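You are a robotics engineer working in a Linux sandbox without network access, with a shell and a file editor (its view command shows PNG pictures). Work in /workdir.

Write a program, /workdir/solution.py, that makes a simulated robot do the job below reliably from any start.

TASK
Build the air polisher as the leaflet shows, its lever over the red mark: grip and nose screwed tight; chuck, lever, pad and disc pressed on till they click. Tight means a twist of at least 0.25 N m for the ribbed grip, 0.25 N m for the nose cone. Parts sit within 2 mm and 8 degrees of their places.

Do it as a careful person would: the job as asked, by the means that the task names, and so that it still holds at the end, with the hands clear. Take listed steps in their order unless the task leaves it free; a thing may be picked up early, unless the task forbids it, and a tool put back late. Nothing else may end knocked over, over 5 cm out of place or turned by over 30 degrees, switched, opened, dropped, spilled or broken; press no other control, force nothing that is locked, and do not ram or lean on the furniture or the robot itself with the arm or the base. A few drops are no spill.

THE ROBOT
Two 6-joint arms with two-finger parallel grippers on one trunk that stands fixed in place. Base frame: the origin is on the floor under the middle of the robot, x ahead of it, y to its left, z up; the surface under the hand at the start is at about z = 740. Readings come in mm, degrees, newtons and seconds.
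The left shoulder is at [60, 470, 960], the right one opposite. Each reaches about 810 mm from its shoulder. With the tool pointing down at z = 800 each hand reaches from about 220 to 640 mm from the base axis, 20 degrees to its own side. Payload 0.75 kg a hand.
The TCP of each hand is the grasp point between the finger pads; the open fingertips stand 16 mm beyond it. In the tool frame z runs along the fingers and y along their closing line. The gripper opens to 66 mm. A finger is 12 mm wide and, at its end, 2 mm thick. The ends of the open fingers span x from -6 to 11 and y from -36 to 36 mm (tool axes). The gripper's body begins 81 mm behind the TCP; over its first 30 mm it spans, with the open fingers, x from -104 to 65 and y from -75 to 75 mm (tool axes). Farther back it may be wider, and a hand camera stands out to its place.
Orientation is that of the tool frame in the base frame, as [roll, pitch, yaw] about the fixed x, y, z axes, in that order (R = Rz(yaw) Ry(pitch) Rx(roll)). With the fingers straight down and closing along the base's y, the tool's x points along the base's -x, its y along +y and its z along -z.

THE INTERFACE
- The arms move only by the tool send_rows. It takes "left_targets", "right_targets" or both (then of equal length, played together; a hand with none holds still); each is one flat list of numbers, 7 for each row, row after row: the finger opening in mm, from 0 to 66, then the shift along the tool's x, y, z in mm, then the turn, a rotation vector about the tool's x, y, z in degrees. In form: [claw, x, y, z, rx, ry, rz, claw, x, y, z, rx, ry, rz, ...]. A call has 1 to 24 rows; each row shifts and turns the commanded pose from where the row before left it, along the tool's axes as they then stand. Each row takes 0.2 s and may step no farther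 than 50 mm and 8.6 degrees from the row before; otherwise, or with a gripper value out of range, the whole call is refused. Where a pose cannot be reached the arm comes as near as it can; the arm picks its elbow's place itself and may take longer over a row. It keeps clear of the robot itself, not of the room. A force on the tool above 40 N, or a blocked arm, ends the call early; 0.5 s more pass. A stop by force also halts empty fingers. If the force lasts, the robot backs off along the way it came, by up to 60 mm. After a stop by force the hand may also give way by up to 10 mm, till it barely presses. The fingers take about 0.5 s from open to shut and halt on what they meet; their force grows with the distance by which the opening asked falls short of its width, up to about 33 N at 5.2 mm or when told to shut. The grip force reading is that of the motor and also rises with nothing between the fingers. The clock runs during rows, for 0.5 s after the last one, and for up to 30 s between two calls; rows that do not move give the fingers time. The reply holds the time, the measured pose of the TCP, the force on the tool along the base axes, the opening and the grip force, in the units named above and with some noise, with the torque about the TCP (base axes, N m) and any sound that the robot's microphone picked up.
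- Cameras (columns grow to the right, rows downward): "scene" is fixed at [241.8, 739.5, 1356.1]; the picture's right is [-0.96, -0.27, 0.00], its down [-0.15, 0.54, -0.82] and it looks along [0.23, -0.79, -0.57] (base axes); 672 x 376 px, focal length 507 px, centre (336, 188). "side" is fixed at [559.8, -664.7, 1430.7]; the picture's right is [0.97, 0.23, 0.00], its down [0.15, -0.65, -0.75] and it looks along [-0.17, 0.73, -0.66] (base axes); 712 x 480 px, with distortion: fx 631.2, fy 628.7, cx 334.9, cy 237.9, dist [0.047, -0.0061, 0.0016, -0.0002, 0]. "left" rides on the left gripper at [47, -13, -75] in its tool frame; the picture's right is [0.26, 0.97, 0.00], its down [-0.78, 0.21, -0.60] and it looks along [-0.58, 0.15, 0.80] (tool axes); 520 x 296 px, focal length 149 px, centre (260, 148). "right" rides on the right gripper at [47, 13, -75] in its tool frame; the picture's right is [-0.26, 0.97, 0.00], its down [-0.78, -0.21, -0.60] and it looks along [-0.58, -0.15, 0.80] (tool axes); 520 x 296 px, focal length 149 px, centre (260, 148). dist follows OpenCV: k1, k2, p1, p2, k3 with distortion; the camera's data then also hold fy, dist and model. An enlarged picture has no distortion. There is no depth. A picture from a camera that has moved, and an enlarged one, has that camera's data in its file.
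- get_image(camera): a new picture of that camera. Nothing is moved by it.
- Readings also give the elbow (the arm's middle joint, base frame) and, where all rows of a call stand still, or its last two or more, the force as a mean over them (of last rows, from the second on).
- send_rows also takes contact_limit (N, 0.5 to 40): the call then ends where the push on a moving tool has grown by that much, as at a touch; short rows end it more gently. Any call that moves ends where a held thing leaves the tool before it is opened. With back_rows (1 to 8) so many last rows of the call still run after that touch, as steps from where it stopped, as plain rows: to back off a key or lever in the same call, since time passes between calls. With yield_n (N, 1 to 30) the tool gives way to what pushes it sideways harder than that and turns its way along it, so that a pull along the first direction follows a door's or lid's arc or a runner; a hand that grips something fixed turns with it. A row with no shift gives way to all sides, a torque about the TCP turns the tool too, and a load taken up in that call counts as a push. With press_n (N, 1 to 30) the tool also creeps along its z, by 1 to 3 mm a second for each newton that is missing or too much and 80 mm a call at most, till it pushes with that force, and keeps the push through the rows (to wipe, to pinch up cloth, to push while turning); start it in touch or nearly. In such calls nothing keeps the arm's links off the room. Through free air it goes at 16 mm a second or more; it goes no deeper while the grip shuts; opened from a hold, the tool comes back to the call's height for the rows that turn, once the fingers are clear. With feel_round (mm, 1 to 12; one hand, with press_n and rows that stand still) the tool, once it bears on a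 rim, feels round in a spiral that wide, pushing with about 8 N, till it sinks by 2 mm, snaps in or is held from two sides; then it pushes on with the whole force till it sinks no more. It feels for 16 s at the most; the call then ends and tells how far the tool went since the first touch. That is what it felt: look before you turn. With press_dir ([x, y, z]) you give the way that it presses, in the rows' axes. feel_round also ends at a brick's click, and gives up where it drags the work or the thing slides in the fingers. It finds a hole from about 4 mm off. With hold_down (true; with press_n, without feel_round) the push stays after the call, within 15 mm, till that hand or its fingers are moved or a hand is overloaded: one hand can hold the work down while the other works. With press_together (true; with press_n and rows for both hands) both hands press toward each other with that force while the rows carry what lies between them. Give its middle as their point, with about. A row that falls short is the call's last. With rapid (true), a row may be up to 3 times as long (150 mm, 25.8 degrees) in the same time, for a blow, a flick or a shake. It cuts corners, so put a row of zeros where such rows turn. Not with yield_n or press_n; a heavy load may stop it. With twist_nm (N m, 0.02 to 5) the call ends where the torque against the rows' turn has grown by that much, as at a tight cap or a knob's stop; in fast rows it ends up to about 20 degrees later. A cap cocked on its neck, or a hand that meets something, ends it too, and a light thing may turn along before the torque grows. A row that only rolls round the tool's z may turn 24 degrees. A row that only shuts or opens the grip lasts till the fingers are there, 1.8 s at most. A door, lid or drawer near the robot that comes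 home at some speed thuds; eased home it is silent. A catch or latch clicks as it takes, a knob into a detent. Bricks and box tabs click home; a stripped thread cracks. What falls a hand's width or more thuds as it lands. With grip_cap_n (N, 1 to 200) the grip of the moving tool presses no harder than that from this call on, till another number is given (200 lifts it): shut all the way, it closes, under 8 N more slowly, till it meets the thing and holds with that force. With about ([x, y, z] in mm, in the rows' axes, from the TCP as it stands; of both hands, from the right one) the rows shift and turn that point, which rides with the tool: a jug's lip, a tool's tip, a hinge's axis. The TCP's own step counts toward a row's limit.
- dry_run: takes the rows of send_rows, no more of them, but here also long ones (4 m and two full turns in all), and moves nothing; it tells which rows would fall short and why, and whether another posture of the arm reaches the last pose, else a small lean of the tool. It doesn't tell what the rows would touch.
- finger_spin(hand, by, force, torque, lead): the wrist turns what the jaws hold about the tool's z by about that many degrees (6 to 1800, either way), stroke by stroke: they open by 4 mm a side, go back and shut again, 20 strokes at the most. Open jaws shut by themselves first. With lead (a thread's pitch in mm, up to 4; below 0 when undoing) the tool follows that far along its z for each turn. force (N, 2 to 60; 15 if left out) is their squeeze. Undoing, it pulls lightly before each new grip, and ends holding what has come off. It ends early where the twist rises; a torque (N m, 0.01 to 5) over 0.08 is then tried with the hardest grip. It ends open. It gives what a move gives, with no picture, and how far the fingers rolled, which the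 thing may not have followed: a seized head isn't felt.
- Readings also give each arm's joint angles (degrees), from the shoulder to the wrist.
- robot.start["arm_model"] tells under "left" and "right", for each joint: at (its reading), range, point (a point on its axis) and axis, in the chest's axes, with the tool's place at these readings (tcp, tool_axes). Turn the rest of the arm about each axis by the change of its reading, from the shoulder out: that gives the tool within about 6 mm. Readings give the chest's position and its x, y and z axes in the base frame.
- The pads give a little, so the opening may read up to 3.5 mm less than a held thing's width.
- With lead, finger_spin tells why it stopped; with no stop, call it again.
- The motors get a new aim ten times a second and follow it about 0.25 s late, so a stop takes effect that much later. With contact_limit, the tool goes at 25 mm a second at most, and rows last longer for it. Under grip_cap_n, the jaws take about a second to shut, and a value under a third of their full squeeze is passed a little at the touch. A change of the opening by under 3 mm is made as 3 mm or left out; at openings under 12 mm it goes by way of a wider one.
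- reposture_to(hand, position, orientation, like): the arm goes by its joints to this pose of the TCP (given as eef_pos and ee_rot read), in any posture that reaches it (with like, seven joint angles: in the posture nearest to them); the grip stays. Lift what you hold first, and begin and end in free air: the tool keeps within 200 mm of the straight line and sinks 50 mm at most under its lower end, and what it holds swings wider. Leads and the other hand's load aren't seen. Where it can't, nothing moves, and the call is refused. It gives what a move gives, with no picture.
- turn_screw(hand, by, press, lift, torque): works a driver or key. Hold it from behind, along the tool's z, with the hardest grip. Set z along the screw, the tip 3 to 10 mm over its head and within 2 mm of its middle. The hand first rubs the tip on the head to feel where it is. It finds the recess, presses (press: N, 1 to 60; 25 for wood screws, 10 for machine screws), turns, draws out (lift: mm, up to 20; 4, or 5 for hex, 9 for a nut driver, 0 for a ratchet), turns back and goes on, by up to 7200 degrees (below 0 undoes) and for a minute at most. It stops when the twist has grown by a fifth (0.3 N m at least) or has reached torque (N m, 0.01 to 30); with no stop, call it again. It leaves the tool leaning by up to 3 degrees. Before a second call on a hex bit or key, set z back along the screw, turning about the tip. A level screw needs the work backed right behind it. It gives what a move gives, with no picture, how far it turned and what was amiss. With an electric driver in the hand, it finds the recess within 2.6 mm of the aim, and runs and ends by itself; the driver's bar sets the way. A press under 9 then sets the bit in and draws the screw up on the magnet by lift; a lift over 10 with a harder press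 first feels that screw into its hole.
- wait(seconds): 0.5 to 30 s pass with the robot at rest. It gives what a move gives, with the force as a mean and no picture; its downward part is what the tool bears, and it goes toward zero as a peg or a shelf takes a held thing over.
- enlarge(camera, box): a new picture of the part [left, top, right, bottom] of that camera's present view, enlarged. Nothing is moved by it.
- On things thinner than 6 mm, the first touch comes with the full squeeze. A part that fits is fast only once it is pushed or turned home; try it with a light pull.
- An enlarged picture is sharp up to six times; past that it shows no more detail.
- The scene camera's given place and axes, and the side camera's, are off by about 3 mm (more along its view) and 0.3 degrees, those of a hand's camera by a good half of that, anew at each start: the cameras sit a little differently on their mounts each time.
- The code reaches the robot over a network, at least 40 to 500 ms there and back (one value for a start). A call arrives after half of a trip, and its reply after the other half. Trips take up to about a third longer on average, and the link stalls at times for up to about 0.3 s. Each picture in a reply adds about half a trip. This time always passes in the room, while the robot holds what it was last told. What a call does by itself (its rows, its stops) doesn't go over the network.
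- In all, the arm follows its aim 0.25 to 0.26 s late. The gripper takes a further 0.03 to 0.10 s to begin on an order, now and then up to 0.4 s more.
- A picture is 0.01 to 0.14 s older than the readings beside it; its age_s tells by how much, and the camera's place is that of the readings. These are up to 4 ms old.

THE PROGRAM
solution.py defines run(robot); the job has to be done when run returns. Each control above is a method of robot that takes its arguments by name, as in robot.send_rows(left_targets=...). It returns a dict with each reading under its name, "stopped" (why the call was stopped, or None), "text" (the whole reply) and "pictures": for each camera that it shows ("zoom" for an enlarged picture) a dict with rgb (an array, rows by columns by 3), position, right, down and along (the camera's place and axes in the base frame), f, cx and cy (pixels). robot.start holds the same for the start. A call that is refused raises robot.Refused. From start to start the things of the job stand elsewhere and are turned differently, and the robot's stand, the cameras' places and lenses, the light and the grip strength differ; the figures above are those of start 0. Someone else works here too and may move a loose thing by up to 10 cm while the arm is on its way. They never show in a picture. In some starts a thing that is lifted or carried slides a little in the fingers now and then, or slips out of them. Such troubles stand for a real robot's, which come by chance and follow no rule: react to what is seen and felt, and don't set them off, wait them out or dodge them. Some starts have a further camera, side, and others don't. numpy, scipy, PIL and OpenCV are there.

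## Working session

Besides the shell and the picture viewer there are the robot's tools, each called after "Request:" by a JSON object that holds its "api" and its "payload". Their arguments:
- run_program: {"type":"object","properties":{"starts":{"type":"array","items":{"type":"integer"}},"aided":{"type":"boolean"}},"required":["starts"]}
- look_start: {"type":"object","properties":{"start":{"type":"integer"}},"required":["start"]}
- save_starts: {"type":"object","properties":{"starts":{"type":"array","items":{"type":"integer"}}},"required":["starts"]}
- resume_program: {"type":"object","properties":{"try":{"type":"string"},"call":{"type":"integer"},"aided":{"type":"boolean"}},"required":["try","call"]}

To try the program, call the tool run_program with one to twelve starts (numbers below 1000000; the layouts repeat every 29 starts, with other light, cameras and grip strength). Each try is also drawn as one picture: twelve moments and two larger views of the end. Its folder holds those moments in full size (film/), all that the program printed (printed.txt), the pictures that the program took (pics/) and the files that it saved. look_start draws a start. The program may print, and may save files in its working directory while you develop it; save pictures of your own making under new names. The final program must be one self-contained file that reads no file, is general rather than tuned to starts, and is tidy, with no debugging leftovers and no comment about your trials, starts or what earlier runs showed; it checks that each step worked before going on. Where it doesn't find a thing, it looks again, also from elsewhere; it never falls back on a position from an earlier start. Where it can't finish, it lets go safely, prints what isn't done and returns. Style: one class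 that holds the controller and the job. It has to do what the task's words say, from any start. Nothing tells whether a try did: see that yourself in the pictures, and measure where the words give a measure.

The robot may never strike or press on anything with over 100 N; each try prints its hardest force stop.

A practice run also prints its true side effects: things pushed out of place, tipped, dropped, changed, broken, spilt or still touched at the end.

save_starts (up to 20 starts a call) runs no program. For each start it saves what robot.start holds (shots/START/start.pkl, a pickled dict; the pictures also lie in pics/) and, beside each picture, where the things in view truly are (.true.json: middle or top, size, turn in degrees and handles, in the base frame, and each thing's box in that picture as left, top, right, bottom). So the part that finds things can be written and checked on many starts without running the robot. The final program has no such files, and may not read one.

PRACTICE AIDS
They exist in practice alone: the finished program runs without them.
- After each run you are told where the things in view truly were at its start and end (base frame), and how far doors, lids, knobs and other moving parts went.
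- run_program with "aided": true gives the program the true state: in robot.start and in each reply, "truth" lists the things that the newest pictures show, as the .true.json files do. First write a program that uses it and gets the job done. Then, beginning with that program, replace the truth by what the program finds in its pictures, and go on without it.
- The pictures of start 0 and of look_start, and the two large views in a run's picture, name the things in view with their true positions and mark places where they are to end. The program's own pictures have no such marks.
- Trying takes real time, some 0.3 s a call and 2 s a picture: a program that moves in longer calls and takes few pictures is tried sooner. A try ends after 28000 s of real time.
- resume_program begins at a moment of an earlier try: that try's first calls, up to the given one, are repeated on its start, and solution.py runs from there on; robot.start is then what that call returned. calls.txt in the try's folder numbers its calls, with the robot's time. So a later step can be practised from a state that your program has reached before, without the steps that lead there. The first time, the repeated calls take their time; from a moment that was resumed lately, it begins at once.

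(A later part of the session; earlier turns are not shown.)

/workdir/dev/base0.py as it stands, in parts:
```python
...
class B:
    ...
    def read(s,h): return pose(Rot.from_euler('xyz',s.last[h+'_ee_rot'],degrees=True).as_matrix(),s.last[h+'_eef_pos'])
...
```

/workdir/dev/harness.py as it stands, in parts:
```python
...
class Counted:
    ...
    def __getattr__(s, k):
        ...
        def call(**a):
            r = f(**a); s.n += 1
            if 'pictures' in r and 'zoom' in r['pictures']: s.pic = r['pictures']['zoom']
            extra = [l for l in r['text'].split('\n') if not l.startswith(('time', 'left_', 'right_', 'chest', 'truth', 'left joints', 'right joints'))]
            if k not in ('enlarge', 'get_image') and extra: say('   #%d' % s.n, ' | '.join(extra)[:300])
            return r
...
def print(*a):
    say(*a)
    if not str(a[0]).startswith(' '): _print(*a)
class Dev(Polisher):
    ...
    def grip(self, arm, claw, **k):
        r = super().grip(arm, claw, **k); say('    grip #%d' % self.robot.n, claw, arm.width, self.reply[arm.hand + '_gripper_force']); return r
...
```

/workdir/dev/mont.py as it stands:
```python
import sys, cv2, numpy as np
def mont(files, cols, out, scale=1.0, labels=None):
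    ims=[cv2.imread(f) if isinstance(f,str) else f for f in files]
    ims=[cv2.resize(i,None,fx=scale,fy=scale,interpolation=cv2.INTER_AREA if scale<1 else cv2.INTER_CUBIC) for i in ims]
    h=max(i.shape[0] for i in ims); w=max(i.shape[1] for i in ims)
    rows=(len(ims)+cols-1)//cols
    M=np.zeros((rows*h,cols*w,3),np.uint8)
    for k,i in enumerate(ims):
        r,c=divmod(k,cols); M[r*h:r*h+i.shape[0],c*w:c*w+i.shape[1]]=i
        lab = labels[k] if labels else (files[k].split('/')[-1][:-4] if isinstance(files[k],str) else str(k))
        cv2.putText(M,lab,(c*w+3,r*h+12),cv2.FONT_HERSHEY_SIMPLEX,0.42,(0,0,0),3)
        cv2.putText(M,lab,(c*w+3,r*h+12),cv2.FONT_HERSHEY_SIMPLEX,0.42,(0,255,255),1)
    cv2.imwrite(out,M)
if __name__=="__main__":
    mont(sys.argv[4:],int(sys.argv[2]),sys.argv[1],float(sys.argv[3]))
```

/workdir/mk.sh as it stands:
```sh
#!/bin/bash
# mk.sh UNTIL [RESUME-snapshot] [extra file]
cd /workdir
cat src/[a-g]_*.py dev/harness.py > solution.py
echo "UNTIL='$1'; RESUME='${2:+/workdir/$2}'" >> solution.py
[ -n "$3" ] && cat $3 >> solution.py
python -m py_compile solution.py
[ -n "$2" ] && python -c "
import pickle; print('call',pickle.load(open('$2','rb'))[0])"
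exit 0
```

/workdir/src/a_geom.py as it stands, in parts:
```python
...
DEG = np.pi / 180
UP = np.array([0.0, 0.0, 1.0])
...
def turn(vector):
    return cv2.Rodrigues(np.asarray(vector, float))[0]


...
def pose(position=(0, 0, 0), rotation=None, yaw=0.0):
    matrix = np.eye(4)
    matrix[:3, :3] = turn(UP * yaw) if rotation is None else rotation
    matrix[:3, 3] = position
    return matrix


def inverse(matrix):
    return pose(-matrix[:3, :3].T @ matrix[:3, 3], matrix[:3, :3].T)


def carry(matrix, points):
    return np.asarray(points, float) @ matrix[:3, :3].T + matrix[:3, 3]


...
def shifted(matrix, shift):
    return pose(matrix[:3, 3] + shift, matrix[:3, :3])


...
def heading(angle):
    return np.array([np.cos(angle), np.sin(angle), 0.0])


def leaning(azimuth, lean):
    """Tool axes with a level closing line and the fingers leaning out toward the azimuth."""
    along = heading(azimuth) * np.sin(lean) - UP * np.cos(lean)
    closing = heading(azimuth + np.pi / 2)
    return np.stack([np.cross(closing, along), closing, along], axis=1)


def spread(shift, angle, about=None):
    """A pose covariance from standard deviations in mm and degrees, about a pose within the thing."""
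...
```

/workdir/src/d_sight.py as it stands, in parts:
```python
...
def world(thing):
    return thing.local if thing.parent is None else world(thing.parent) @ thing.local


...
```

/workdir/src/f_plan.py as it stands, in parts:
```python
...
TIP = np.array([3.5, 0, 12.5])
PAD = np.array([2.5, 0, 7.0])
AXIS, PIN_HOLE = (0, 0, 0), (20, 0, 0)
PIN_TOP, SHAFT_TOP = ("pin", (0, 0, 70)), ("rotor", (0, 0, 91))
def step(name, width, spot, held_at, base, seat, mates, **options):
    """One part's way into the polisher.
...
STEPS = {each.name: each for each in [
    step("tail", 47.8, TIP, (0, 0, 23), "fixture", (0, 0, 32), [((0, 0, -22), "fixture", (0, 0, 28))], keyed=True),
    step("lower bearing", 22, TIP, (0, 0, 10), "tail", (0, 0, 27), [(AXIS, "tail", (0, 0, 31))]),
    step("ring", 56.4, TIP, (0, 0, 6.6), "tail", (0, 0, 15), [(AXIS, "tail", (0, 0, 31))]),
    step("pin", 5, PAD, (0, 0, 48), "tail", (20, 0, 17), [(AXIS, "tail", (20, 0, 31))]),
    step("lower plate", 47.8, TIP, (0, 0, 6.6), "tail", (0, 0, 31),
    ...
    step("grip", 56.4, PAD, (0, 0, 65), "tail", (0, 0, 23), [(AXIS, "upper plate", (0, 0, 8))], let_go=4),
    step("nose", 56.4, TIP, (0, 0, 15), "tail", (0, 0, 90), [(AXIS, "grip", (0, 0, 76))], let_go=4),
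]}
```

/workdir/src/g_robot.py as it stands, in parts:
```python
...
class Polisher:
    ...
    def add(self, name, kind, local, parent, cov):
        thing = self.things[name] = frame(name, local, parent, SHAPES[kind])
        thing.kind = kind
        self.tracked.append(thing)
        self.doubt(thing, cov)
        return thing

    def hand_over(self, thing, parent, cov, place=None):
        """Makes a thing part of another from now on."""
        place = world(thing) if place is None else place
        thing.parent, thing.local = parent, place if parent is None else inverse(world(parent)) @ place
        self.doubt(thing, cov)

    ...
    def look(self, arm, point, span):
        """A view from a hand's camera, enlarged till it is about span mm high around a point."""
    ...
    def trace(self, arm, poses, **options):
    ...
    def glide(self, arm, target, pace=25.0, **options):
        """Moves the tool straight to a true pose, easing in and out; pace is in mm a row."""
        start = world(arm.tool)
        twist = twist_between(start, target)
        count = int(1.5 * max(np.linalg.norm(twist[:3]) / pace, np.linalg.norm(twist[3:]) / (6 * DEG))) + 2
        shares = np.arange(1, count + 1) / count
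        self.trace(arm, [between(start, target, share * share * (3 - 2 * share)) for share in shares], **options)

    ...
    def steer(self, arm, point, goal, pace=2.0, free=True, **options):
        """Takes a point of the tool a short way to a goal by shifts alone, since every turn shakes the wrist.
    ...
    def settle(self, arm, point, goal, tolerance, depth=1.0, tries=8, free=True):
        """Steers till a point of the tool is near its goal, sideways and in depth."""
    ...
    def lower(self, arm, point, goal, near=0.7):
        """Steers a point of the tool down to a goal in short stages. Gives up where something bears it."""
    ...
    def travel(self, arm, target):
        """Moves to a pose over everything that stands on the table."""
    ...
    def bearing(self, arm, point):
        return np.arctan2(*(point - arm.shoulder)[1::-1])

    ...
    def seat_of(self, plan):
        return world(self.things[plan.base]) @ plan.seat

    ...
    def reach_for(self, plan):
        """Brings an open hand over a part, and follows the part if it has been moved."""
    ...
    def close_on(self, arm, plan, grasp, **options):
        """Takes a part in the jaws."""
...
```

View /workdir/runs/023_start0/film.png

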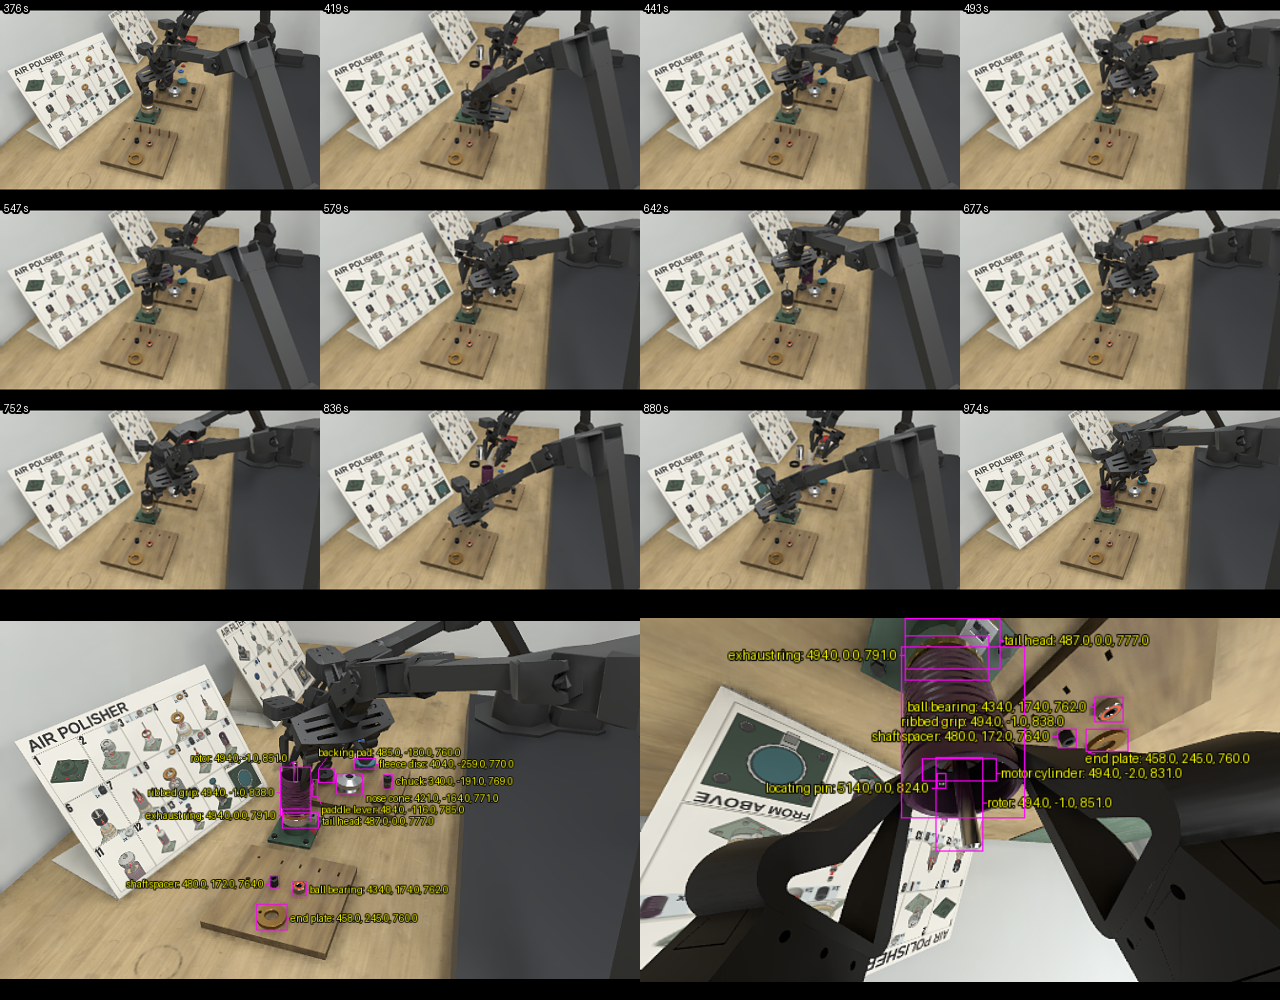

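```bash
cd /workdir; sed -i "s/'truth', 'left joints'/'truth', 'stops so far', 'left joints'/" dev/harness.py; cat > dev/e6.py <<'E'
def truth(job,name):
    r=job.robot.get_image(camera='side')
    for t in r.get('truth',[]):
        if t['name']==name: return t['centre'],t['yaw'],t['tilt']
def AFTER(job):
    plan=STEPS['grip']; arm=job.arms['right']; left=job.arms['left']
    seat=job.seat_of(plan); c=seat[:3,3]
    az=job.bearing(left,c)-25*DEG
    job.travel(left,pose(c-175*heading(az)+UP*110,leaning(az,28*DEG)))
    h=lambda:(inverse(seat)@world(arm.held))[:3,3]
    job.lower(arm,arm.held.local[:3,3],c); print(' low',h(),job.reply['right_wrist_force'],truth(job,'ribbed grip'))
    b=job.bearing(arm,c); S=45*DEG
    azi=lambda:np.arctan2(*world(arm.tool)[1::-1,2])
    def stroke(to,sink,**o):
        spot=carry(world(arm.tool),PAD); a0=azi(); n=int(abs(to-a0)/(5*DEG))+1; P=[]
        for k in range(1,n+1):
            ax=leaning(a0+(to-a0)*k/n,30*DEG); P.append(pose(np.r_[c[:2],z[0]-sink*k/n]-ax@PAD,ax))
        job.trace(arm,P,**o)
    z=[carry(world(arm.tool),PAD)[2]]
    for k in range(18):
        z[0]=carry(world(arm.tool),PAD)[2]-1.0
        stroke(b-S,0.4,free=False,twist_nm=0.6)
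        r=job.reply
        print(' stroke',k,'az %.0f'%((azi()-b)/DEG),carry(world(arm.tool),PAD)-c,r['right_wrist_force'],r['right_moment'],r['stopped'],truth(job,'ribbed grip'))
        job.grip(arm,66.)
        z[0]=c[2]+67
        stroke(b+S,0)
        print(' back',carry(world(arm.tool),PAD)-c,job.reply['right_wrist_force'],job.reply['right_moment'])
        job.grip(arm,0.)
E
./mk.sh spacer runs/023_start0/snap_x.pkl dev/e6.py
```

```text
call 766
```

Request:
{"api": "resume_program", "payload": {"try": "023_start0", "call": 766, "aided": true}}

```text
start 0: the program ran to its end; ended at 1207 s after 95 calls; force stops 0; side effects: dg grip is still touched; picture: runs/024_start0/film.png
truly, at the start (base frame, mm): tail head middle [341.0, -118.0, 771.0], turned -94.0 degrees; exhaust ring middle [328.0, -257.0, 760.0], turned -94.0 degrees; locating pin middle [533.0, 113.0, 779.0], turned -92.0 degrees; ball bearing middle [381.0, 175.0, 762.0], turned -92.0 degrees; end plate middle [385.0, 249.0, 760.0], turned -92.0 degrees; ball bearing middle [434.0, 174.0, 762.0], turned -92.0 degrees; end plate middle [459.0, 247.0, 760.0], turned -92.0 degrees; motor cylinder middle [535.0, 245.0, 776.0], turned -92.0 degrees; rotor middle [530.0, 171.0, 796.0], turned -92.0 degrees; vane middle [379.0, 117.0, 765.0], turned -92.0 degrees; vane middle [415.0, 116.0, 765.0], turned -92.0 degrees; vane middle [451.0, 115.0, 765.0], turned -92.0 degrees; vane middle [487.0, 114.0, 765.0], turned -92.0 degrees; shaft spacer middle [480.0, 172.0, 764.0], turned -92.0 degrees; ribbed grip middle [480.0, -263.0, 794.0], turned -94.0 degrees; nose cone middle [422.0, -163.0, 771.0], turned -94.0 degrees
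truly, at the end (base frame, mm): tail head middle [488.0, 0.0, 777.0], turned -91.0 degrees; exhaust ring middle [496.0, 0.0, 791.0], turned -36.0 degrees; locating pin middle [515.0, -1.0, 824.0], turned -104.0 degrees; end plate middle [495.0, 0.0, 807.0], turned -93.0 degrees; ball bearing middle [434.0, 174.0, 762.0], turned -92.0 degrees; end plate middle [458.0, 245.0, 760.0], turned -92.0 degrees; motor cylinder middle [495.0, 0.0, 831.0], turned -91.0 degrees; rotor middle [495.0, 0.0, 851.0], turned -3.0 degrees; vane middle [485.0, 0.0, 831.0], turned -3.0 degrees; shaft spacer middle [480.0, 172.0, 764.0], turned -92.0 degrees; ribbed grip middle [496.0, 0.0, 833.0], turned -90.0 degrees; nose cone middle [421.0, -164.0, 771.0], turned -93.0 degrees; chuck middle [340.0, -191.0, 769.0], turned -93.0 degrees; backing pad middle [485.0, -180.0, 760.0], turned -93.0 degrees; fleece disc middle [404.0, -259.0, 770.0], turned -93.0 degrees; paddle lever middle [484.0, -116.0, 785.0], turned -93.0 degrees
done ['spacer'] calls 861 real 752
```

```bash
cd /workdir; cut -c1-220 runs/024_start0/log.txt | grep -v 'grip #'
```

```text
 low [1.23 0.87 4.42] [-4.1, -5.6, 6.9] ([495.0, -1.0, 838.0], -73.0, 1)
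 stroke 0 az -44 [-0.25  0.33 69.11] [-7.0, -9.0, -0.8] [0.13, 0.05, 0.08] None ([495.0, 0.0, 837.0], -120.0, 0)
 back [ 1.18 -0.81 67.37] [-9.8, -7.6, -0.8] [0.04, -0.11, -0.09]
 stroke 1 az -45 [-0.53  0.35 67.32] [-8.8, -10.8, 1.9] [-0.05, 0.03, 0.07] None ([496.0, 0.0, 837.0], 150.0, 0)
 back [ 0.44  0.04 66.8 ] [-9.4, -6.9, 0.0] [0.04, -0.13, -0.07]
 stroke 2 az -45 [-0.33  0.25 66.93] [-7.5, -11.0, 0.3] [-0.07, 0.03, 0.11] None ([495.0, 0.0, 837.0], 60.0, 0)
 back [ 0.09  0.04 67.2 ] [-9.6, -6.9, -2.0] [0.07, -0.1, -0.1]
 stroke 3 az -44 [-0.23 -0.03 67.36] [-7.9, -10.5, 0.5] [-0.02, 0.01, 0.12] None ([495.0, 0.0, 836.0], -30.0, 0)
 back [-0.1   0.05 67.5 ] [-10.4, -7.1, 0.3] [0.06, -0.11, -0.06]
 stroke 4 az -45 [-0.65  0.59 67.57] [-8.6, -11.3, 0.6] [0.1, 0.27, 0.11] None ([495.0, 0.0, 836.0], -120.0, 0)
 back [-0.31 -0.19 66.91] [-9.2, -6.7, 0.1] [0.01, -0.08, -0.04]
 stroke 5 az -45 [ 0.42  0.66 67.44] [-5.5, -10.0, -0.1] [0.15, -0.19, 0.12] None ([496.0, 0.0, 836.0], 150.0, 1)
 back [-0.02 -0.35 66.98] [-8.9, -7.4, 0.1] [0.04, -0.1, -0.1]
 stroke 6 az -45 [-0.33  0.6  67.38] [-7.8, -10.7, 0.0] [0.11, 0.06, 0.09] None ([495.0, 0.0, 835.0], 60.0, 0)
 back [-0.08  0.56 67.01] [-8.5, -7.2, -0.3] [0.0, -0.12, -0.07]
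 stroke 7 az -44 [ 0.71  0.21 67.98] [-7.1, -10.5, 0.4] [-0.01, -0.1, 0.11] None ([495.0, 0.0, 835.0], -30.0, 0)
 back [ 0.19  0.23 66.89] [-8.5, -6.3, 0.2] [0.03, -0.1, -0.04]
 stroke 8 az -45 [ 0.51  0.28 67.33] [-6.6, -9.3, -0.4] [0.21, -0.18, 0.12] None ([495.0, 0.0, 834.0], -120.0, 0)
 back [-0.62  0.16 66.59] [-9.6, -6.8, -1.2] [0.03, -0.15, -0.03]
 stroke 9 az -44 [ 0.03  0.54 66.62] [-7.1, -10.1, 0.4] [0.15, -0.05, 0.09] None ([495.0, 0.0, 834.0], 150.0, 0)
 back [ 0.12  0.85 66.8 ] [-9.6, -7.6, 0.0] [0.03, -0.12, -0.08]
 stroke 10 az -45 [ 0.14  0.28 67.37] [-6.1, -9.1, -0.2] [0.12, 0.03, 0.1] None ([495.0, 0.0, 834.0], 60.0, 0)
 back [-0.69 -0.52 66.6 ] [-9.6, -7.6, -0.8] [0.02, -0.1, -0.03]
 stroke 11 az -44 [-0.67  0.84 66.7 ] [-8.2, -10.5, -0.4] [0.13, -0.02, 0.08] None ([495.0, 0.0, 833.0], -31.0, 0)
 back [-0.27  0.22 67.09] [-8.2, -6.5, 0.3] [0.06, -0.06, -0.04]
 stroke 12 az -44 [ 9.17 -1.01 68.78] [6.3, -0.7, 0.2] [0.25, -0.3, 0.51] None ([491.0, -2.0, 833.0], -90.0, 3)
 back [ 0.02 -0.03 66.39] [-9.4, -8.0, -1.2] [0.09, -0.12, -0.08]
 stroke 13 az -44 [17.8  -4.39 79.45] [9.0, -1.5, 0.0] [0.17, -0.32, 0.01] None ([489.0, -4.0, 834.0], -88.0, 5)
 back [-0.27 -0.18 67.1 ] [-8.0, -7.4, -1.3] [0.06, -0.08, -0.07]
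 stroke 14 az -44 [17.91 -4.23 79.02] [9.4, -0.4, -0.2] [0.27, -0.26, -0.04] None ([489.0, -4.0, 834.0], -88.0, 5)
 back [ 0.52  0.01 66.71] [-9.1, -7.2, -0.1] [0.05, -0.12, -0.02]
 stroke 15 az -44 [ 9.37 -0.74 70.39] [3.1, -3.6, -2.4] [0.39, -0.18, 0.72] None ([492.0, -1.0, 833.0], -91.0, 3)
 back [ 0.01 -0.4  66.04] [-9.9, -7.9, -0.1] [0.02, -0.09, -0.04]
 stroke 16 az -44 [ 9.   -1.52 70.82] [1.1, -6.8, -0.6] [0.28, -0.14, 0.63] None ([490.0, -2.0, 834.0], -90.0, 4)
 back [-0.33 -0.04 66.41] [-9.4, -6.3, -0.6] [0.08, -0.12, -0.01]
 stroke 17 az -44 [ 8.91 -0.66 69.71] [2.1, -4.0, -2.0] [0.47, -0.26, 0.62] None ([492.0, -1.0, 833.0], -91.0, 3)
 back [-0.42 -0.37 66.53] [-9.5, -6.8, -1.1] [0.05, -0.08, -0.07]
done ['spacer'] calls 861 real 752
```

```bash
cd /workdir; ls runs/024_start0/pics | head -4; ls runs/024_start0/film | head -30; grep -l "fleece" -r shots runs/024_start0 runs/023_start0 2>/dev/null | head; python - <<'E'
import json,glob
seen={}
for f in glob.glob('/workdir/shots/*/pics/*.true.json')+glob.glob('/workdir/runs/02[34]*/*/*.true.json'):
    for t in json.load(open(f))['things']:
        seen.setdefault(t['name'],(t['size'],t['foot_top_z'],t['centre']))
for k,v in seen.items(): print(k,v)
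E
```

```text
829_side.json
829_side.png
834_side.json
834_side.png
00_916s.png
01_966s.png
02_966s.png
03_1017s.png
04_1017s.png
05_1072s.png
06_1072s.png
07_1134s.png
08_1134s.png
09_1194s.png
10_1194s.png
11_1207s.png
tail head ([56.0, 71.0, 53.0], [745.0, 798.0], [419.0, -134.0, 771.0])
exhaust ring ([57.0, 57.0, 8.0], [756.0, 764.0], [354.0, -258.0, 760.0])
locating pin ([5.0, 5.0, 70.0], [744.0, 814.0], [599.0, 193.0, 779.0])
ball bearing ([22.0, 22.0, 12.0], [756.0, 768.0], [435.0, 184.0, 762.0])
end plate ([48.0, 48.0, 8.0], [756.0, 764.0], [407.0, 253.0, 760.0])
motor cylinder ([48.0, 48.0, 40.0], [756.0, 796.0], [545.0, 313.0, 776.0])
rotor ([30.0, 30.0, 102.0], [745.0, 847.0], [573.0, 245.0, 796.0])
vane ([9.0, 3.0, 39.0], [745.0, 784.0], [458.0, 131.0, 765.0])
shaft spacer ([16.0, 16.0, 16.0], [756.0, 772.0], [527.0, 225.0, 764.0])
ribbed grip ([57.0, 57.0, 76.0], [756.0, 832.0], [492.0, -321.0, 794.0])
nose cone ([57.0, 57.0, 30.0], [756.0, 786.0], [477.0, -206.0, 771.0])
```

```bash
cd /workdir; python - <<'E'
p='/workdir/src/f_plan.py'
s=open(p).read()
s=s.replace('''    step("nose", 56.4, TIP, (0, 0, 15), "tail", (0, 0, 90), [(AXIS, "grip", (0, 0, 76))], let_go=4),
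''','''    step("nose", 56.4, TIP, (0, 0, 17.5), "tail", (0, 0, 90), [(AXIS, "spacer", (0, 0, 16)), (AXIS, "grip", (0, 0, 76))], let_go=4),
    step("lever", 13, PAD, (-3, 0, 35), "tail", (-36, 0, 15), [((0, 0, -10), "tail", (-36, 0, 15))], keyed=True, flat=True, aside=(-10, 0, 0)),
    step("chuck", 20, PAD, (0, 0, 20), "tail", (0, 0, 114), [(AXIS, *SHAFT_TOP)]),
    step("pad", 46, TIP, (0, 0, 17), "chuck", (0, 0, 26), [((0, 0, -11), "chuck", (0, 0, 26))]),
    step("disc", 50.6, TIP, (0, 0, 15), "pad", (0, 0, 11), [(AXIS, "pad", (0, 0, 19))]),
''')
open(p,'w').write(s)
E
cat > dev/e7.py <<'E'
def AFTER(job):
    R,L=job.arms['right'],job.arms['left']
    seen=set()
    for name in ('disc','pad','chuck','lever','nose'):
        plan=STEPS[name]; part=job.things[name]
        real=job.robot.r
        arm,grasp,yaw=job.reach_for(plan)
        l=carry(inverse(world(arm.camera)),world(part)[:3,3]+UP*10); m=l[:2]/l[2]*149+(260,148)
        r=job.robot.enlarge(camera='right',box=[float(x) for x in (max(0,m[0]-50),max(0,m[1]-30),m[0]+50,m[1]+30)])
        for t in r.get('truth',[]):
            if t['name'] not in seen: seen.add(t['name']); print(t['name'],t['size'],t['foot_top_z'],t['centre'],t.get('handles'))
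        home=world(part); parent=part.parent
        job.close_on(arm,plan,grasp); T=world(arm.tool)
        job.steer(arm, plan.spot, carry(world(arm.tool), plan.spot) + UP * 18, free=False)
        job.glide(arm,shifted(T,UP*110))
        job.look(arm,home[:3,3],120)
        G=np.array([400,-20,960.]); ax=leaning(45*DEG,30*DEG)
        job.glide(arm,pose(G,ax))
        job.glide(L,pose(G+(-75,95,-55),leaning(-52*DEG,65*DEG)))
        job.look(L,carry(world(part),(0,0,8)),70)
        job.glide(arm,pose(G,leaning(45*DEG,30*DEG)@turn([0,0,35*DEG])))
        job.look(L,carry(world(part),(0,0,8)),70)
        job.glide(arm,pose(G,leaning(45*DEG,30*DEG)@turn([0,0,-35*DEG])))
        job.look(L,carry(world(part),(0,0,8)),70)
        job.glide(arm,shifted(T,UP*110)); job.glide(arm,shifted(T,UP*14)); job.settle(arm,plan.spot,carry(T,plan.spot)+UP*13,.4); job.lower(arm,plan.spot,carry(T,plan.spot)+UP*1)
        job.grip(arm,min(66,plan.width+14)); arm.held=None; job.hand_over(part,parent,spread(1,1),home); job.glide(arm,shifted(T,UP*60))
E
./mk.sh survey runs/019_start0/snap_survey.pkl dev/e7.py
```

```text
call 11
```

Request:
{"api": "resume_program", "payload": {"try": "019_start0", "call": 11, "aided": true}}

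```text
start 0: the program ran to its end; ended at 90 s after 53 calls; force stops 0; side effects: dg pad is still touched; picture: runs/025_start0/film.png
truly, at the start (base frame, mm): tail head middle [341.0, -118.0, 771.0], turned -94.0 degrees; exhaust ring middle [328.0, -257.0, 760.0], turned -94.0 degrees; locating pin middle [533.0, 113.0, 779.0], turned -92.0 degrees; ball bearing middle [381.0, 175.0, 762.0], turned -92.0 degrees; end plate middle [385.0, 249.0, 760.0], turned -92.0 degrees; ball bearing middle [434.0, 174.0, 762.0], turned -92.0 degrees; end plate middle [459.0, 247.0, 760.0], turned -92.0 degrees; motor cylinder middle [535.0, 245.0, 776.0], turned -92.0 degrees; rotor middle [530.0, 171.0, 796.0], turned -92.0 degrees; vane middle [379.0, 117.0, 765.0], turned -92.0 degrees; vane middle [415.0, 116.0, 765.0], turned -92.0 degrees; vane middle [451.0, 115.0, 765.0], turned -92.0 degrees; vane middle [487.0, 114.0, 765.0], turned -92.0 degrees; shaft spacer middle [480.0, 172.0, 764.0], turned -92.0 degrees; ribbed grip middle [480.0, -263.0, 794.0], turned -94.0 degrees; nose cone middle [422.0, -163.0, 771.0], turned -94.0 degrees
truly, at the end (base frame, mm): tail head middle [341.0, -118.0, 771.0], turned -94.0 degrees; exhaust ring middle [327.0, -257.0, 760.0], turned -94.0 degrees; locating pin middle [533.0, 113.0, 779.0], turned -92.0 degrees; ball bearing middle [381.0, 175.0, 762.0], turned -92.0 degrees; end plate middle [385.0, 249.0, 760.0], turned -92.0 degrees; ball bearing middle [434.0, 174.0, 762.0], turned -92.0 degrees; end plate middle [459.0, 247.0, 760.0], turned -92.0 degrees; motor cylinder middle [535.0, 245.0, 776.0], turned -92.0 degrees; rotor middle [530.0, 171.0, 796.0], turned -92.0 degrees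; vane middle [379.0, 117.0, 765.0], turned -92.0 degrees; vane middle [415.0, 116.0, 765.0], turned -92.0 degrees; vane middle [451.0, 115.0, 765.0], turned -92.0 degrees; vane middle [487.0, 114.0, 765.0], turned -92.0 degrees; shaft spacer middle [480.0, 172.0, 764.0], turned -92.0 degrees; ribbed grip middle [480.0, -266.0, 794.0], turned -95.0 degrees; nose cone middle [422.0, -163.0, 771.0], turned -94.0 degrees
tail head [56.0, 71.0, 53.0] [745.0, 798.0] [341.0, -118.0, 771.0] None
exhaust ring [57.0, 57.0, 8.0] [756.0, 764.0] [328.0, -257.0, 760.0] None
locating pin [5.0, 5.0, 70.0] [744.0, 814.0] [533.0, 113.0, 779.0] None
ball bearing [22.0, 22.0, 12.0] [756.0, 768.0] [381.0, 175.0, 762.0] None
end plate [48.0, 48.0, 8.0] [756.0, 764.0] [385.0, 249.0, 760.0] None
motor cylinder [48.0, 48.0, 40.0] [756.0, 796.0] [535.0, 245.0, 776.0] None
rotor [30.0, 30.0, 102.0] [745.0, 847.0] [530.0, 171.0, 796.0] None
vane [9.0, 3.0, 39.0] [745.0, 784.0] [379.0, 117.0, 765.0] None
shaft spacer [16.0, 16.0, 16.0] [756.0, 772.0] [480.0, 172.0, 764.0] None
ribbed grip [57.0, 57.0, 76.0] [756.0, 832.0] [480.0, -263.0, 794.0] None
nose cone [57.0, 57.0, 30.0] [756.0, 786.0] [422.0, -163.0, 771.0] None
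FAILED in survey Traceback (most recent call last):
  File "solution.py", line 1485, in run
    if AFTER: AFTER(job)
              ~~~~~^^^^^
  File "solution.py", line 1503, in AFTER
    job.close_on(arm,plan,grasp); T=world(arm.tool)
    ~~~~~~~~~~~~^^^^^^^^^^^^^^^^
  File "solution.py", line 1198, in close_on
    raise Trouble(f"the {plan.name} is not in the jaws")
<run_path>.Trouble: the pad is not in the jaws

done ['survey'] calls 64 real 87
```

```bash
cd /workdir; cut -c1-150 runs/025_start0/log.txt | grep -v '^[a-z]' | head -40; python dev/mont.py dev/m1.png 3 1.2 $(ls runs/025_start0/pics/*.png)
```

```text
      fit #14 ['right'] right board+3 n=356 0.43
      fit #14 ['right'] disc n=173 0.26
      fit #17 ['right'] right board+3 n=170 0.42
      fit #17 ['right'] disc n=292 0.27
    settle True 2 calls [-0.15 -0.32 -1.56]
    settle True 7 calls [-0.18  0.39 -1.25]
    grip #27 0.0 49.0 32.7
   #32 left hand out of reach, approached as far as the arm can: row 8 (row 8: the arm can't take that pose from this posture; short by 6.0 mm and 4.0
    settle True 3 calls [-0.24 -0.46 -0.14]
    grip #46 64.6 64.9 0.0
      fit #51 ['right'] right board+4 n=391 0.38
      fit #51 ['right'] pad n=119 0.43
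      fit #54 ['right'] right board,nose,lever n=115 0.30
      fit #54 ['right'] pad n=228 0.39
    settle True 1 calls [-0.79  0.26 -0.59]
    settle False 8 calls [-0.67 -1.   -2.52]
    grip #64 0.0 29.9 30.8
FAILED in survey Traceback (most recent call last):
  File "solution.py", line 1485, in run
    if AFTER: AFTER(job)
              ~~~~~^^^^^
  File "solution.py", line 1503, in AFTER
    job.close_on(arm,plan,grasp); T=world(arm.tool)
    ~~~~~~~~~~~~^^^^^^^^^^^^^^^^
  File "solution.py", line 1198, in close_on
    raise Trouble(f"the {plan.name} is not in the jaws")
<run_path>.Trouble: the pad is not in the jaws
```

View /workdir/dev/m1.png

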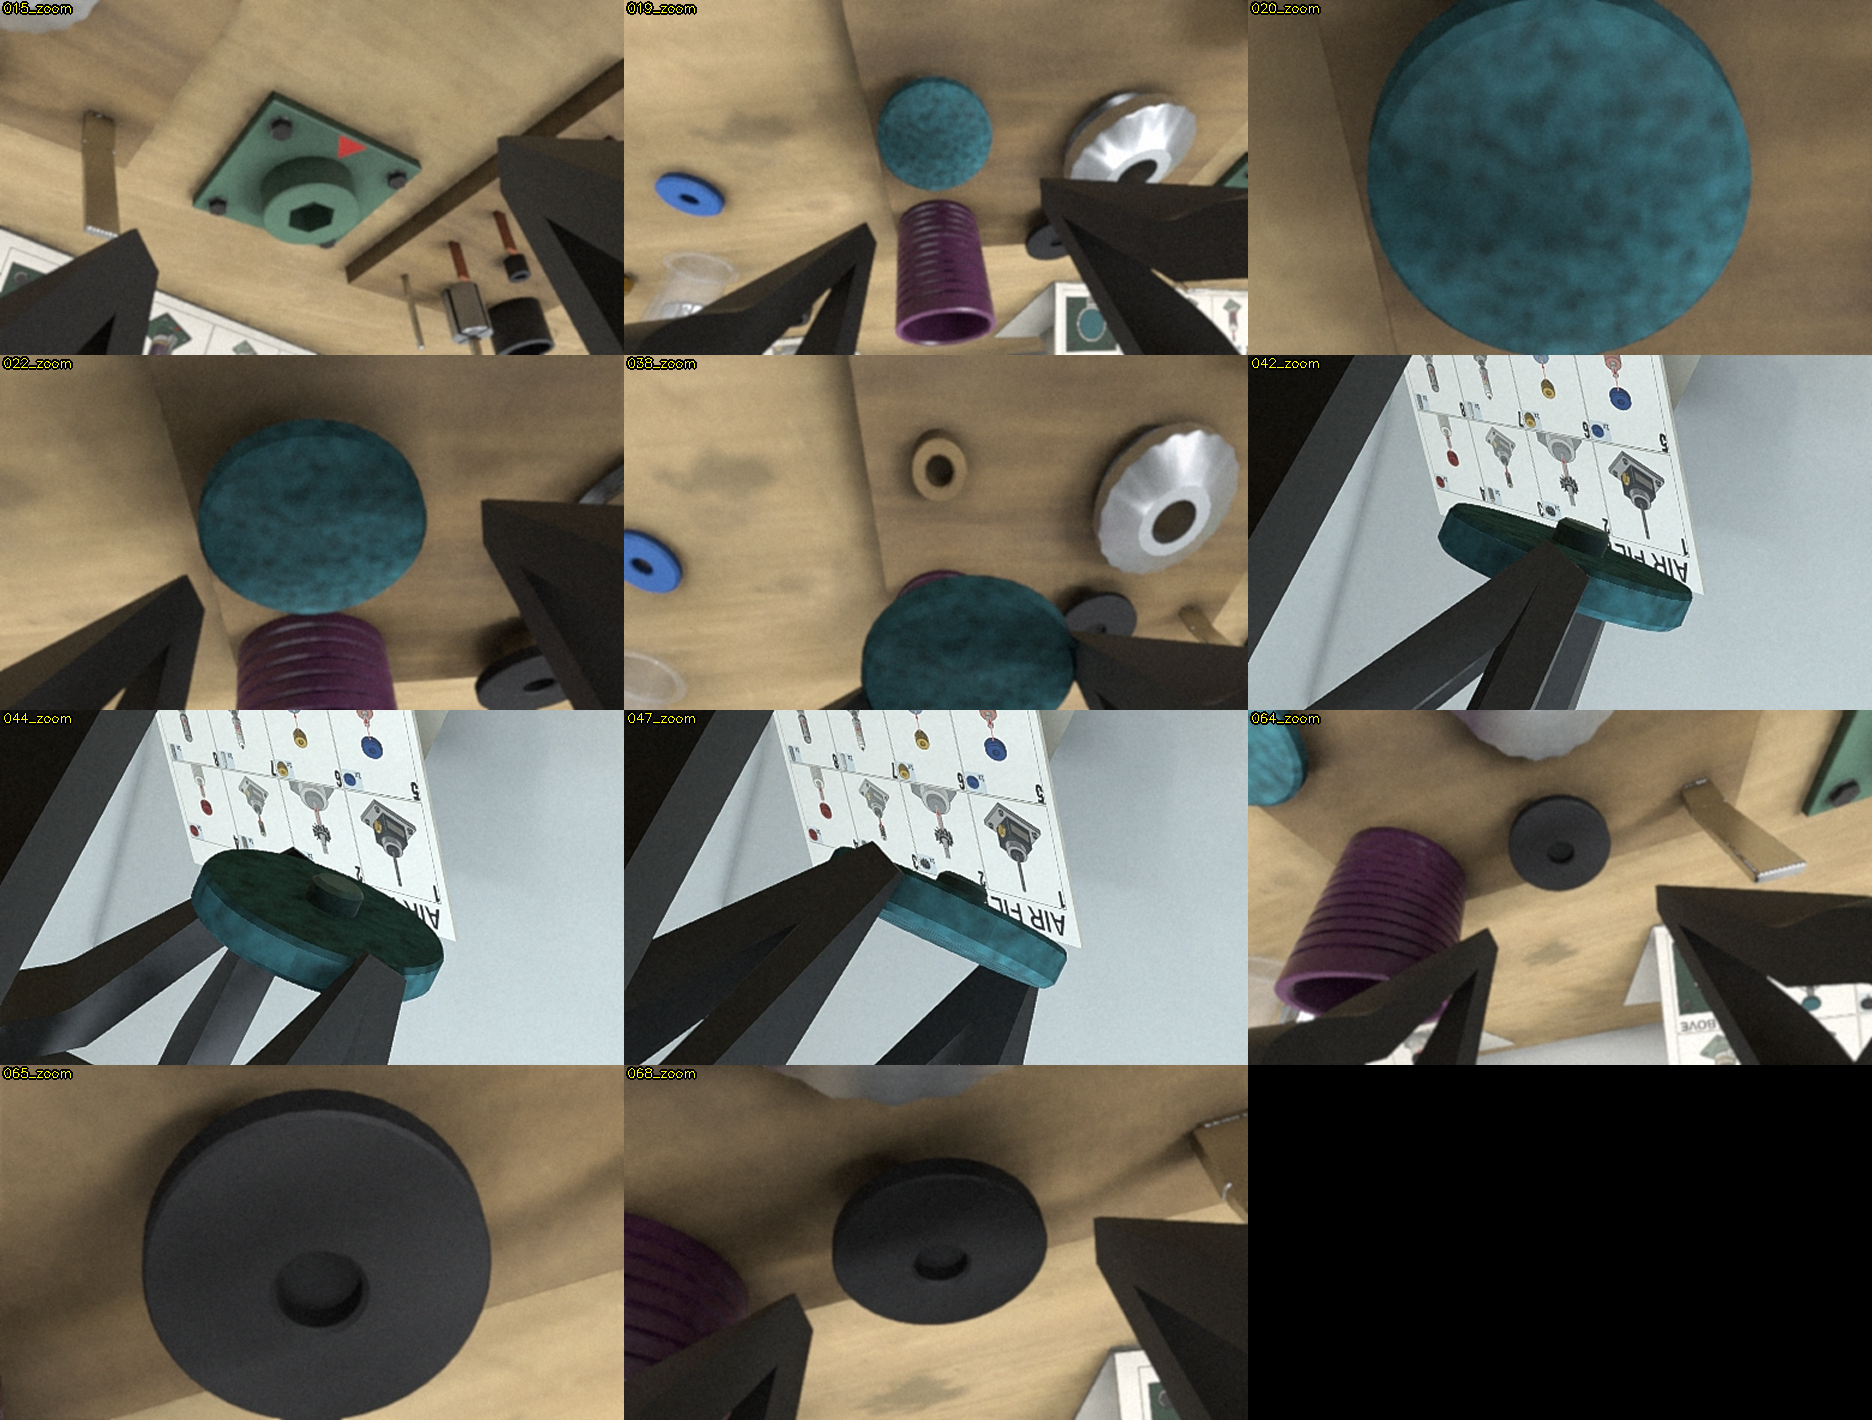

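```bash
cd /workdir; python - <<'E'
import cv2
a=cv2.imread('runs/025_start0/film.png'); cv2.imwrite('dev/m1.png',cv2.resize(a[620:],None,fx=1.5,fy=1.5,interpolation=cv2.INTER_CUBIC))
E
./ov.sh 025 0.9 2 17 54 >/dev/null; cp dev/m1.png dev/m2.png; python - <<'E'
import cv2
a=cv2.imread('/workdir/runs/025_start0/film.png'); cv2.imwrite('/workdir/dev/m1.png',cv2.resize(a[620:],None,fx=1.5,fy=1.5,interpolation=cv2.INTER_CUBIC))
E
cat ov.sh; cat dev/mont.py
```

```text
#!/bin/bash
# ov.sh RUN scale cols n1 n2 ...
d=$(ls -d /workdir/runs/$1*/ | head -1); s=$2; c=$3; shift 3
python /workdir/dev/mont.py /workdir/dev/m1.png $c $s $(for n in "$@"; do printf "$d/ov/%04d.jpg " $n; done)
import sys, cv2, numpy as np
def mont(files, cols, out, scale=1.0, labels=None):
    ims=[cv2.imread(f) if isinstance(f,str) else f for f in files]
    ims=[cv2.resize(i,None,fx=scale,fy=scale,interpolation=cv2.INTER_AREA if scale<1 else cv2.INTER_CUBIC) for i in ims]
    h=max(i.shape[0] for i in ims); w=max(i.shape[1] for i in ims)
    rows=(len(ims)+cols-1)//cols
    M=np.zeros((rows*h,cols*w,3),np.uint8)
    for k,i in enumerate(ims):
        r,c=divmod(k,cols); M[r*h:r*h+i.shape[0],c*w:c*w+i.shape[1]]=i
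        lab = labels[k] if labels else (files[k].split('/')[-1][:-4] if isinstance(files[k],str) else str(k))
        cv2.putText(M,lab,(c*w+3,r*h+12),cv2.FONT_HERSHEY_SIMPLEX,0.42,(0,0,0),3)
        cv2.putText(M,lab,(c*w+3,r*h+12),cv2.FONT_HERSHEY_SIMPLEX,0.42,(0,255,255),1)
    cv2.imwrite(out,M)
if __name__=="__main__":
    mont(sys.argv[4:],int(sys.argv[2]),sys.argv[1],float(sys.argv[3]))
```

View /workdir/dev/m1.png

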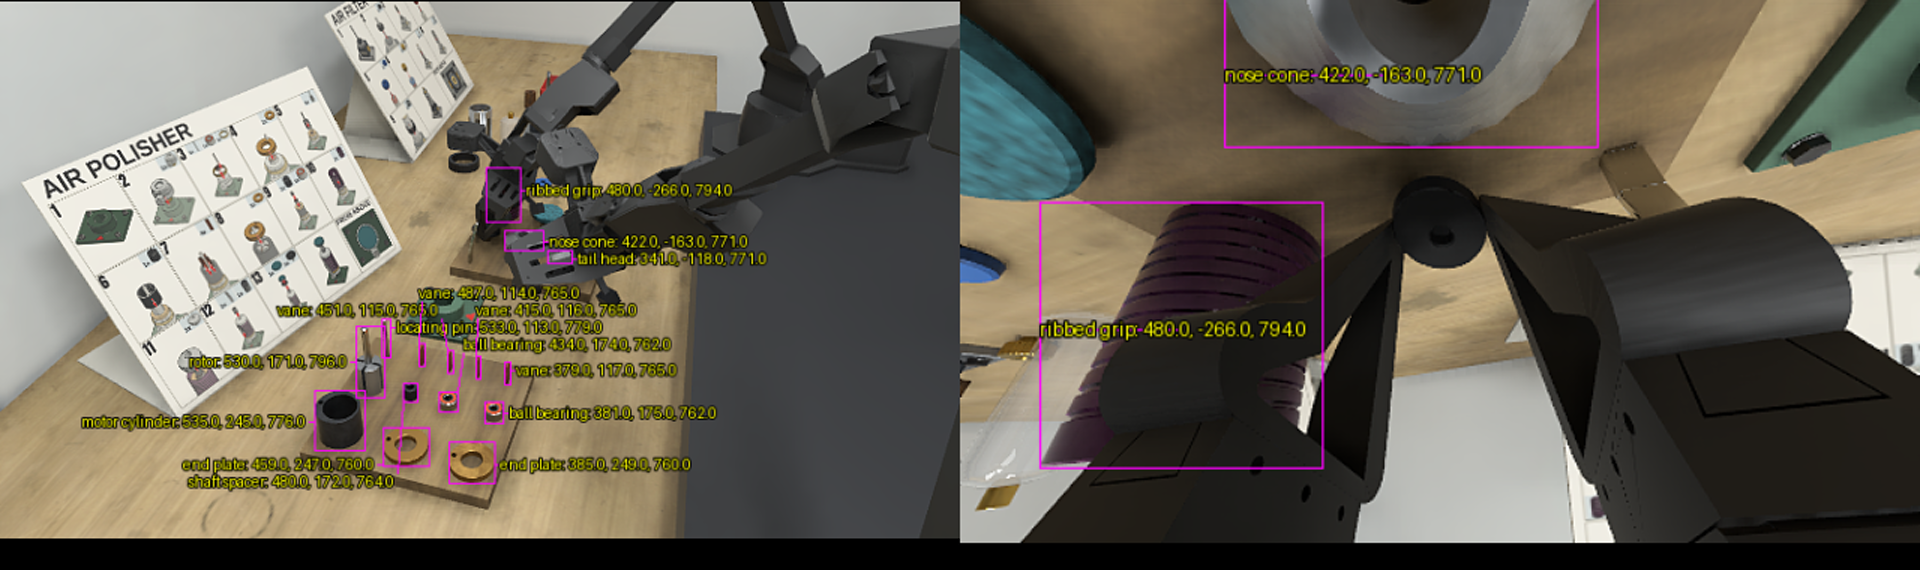

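```bash
cd /workdir; ./ov.sh 025 0.9 2 14 17 51 54; cat runs/025_start0/pics/068_zoom.json | head -c 600; python - <<'E'
import pickle,numpy as np
np.set_printoptions(precision=1,suppress=True)
d=pickle.load(open('/workdir/runs/025_start0/ov/0054.pkl','rb')); print(d['camera'],d['things']['pad'][1],d['fingers'][2])
E
```

```text
{"position": [407.6, -159.5, 846.0], "right": [0.3703, 0.9165, 0.1513], "down": [0.4336, -0.3146, 0.8444], "along": [0.8214, -0.2471, -0.514], "f": 386.0, "cx": 265.3, "cy": 250.1, "age_s": 0.044}[[   0.3    0.4    0.8  410. ]
 [   0.9   -0.2   -0.2 -167. ]
 [   0.1    0.9   -0.5  843.4]
 [   0.     0.     0.     1. ]] [[   1.     0.1   -0.   484.7]
 [  -0.1    1.     0.  -186.9]
 [   0.    -0.     1.   756. ]
 [   0.     0.     0.     1. ]] [[  -0.9    0.1    0.4  478.8]
 [   0.1    1.    -0.1 -219.1]
 [  -0.4   -0.    -0.9  794.6]
 [   0.     0.     0.     1. ]]
```

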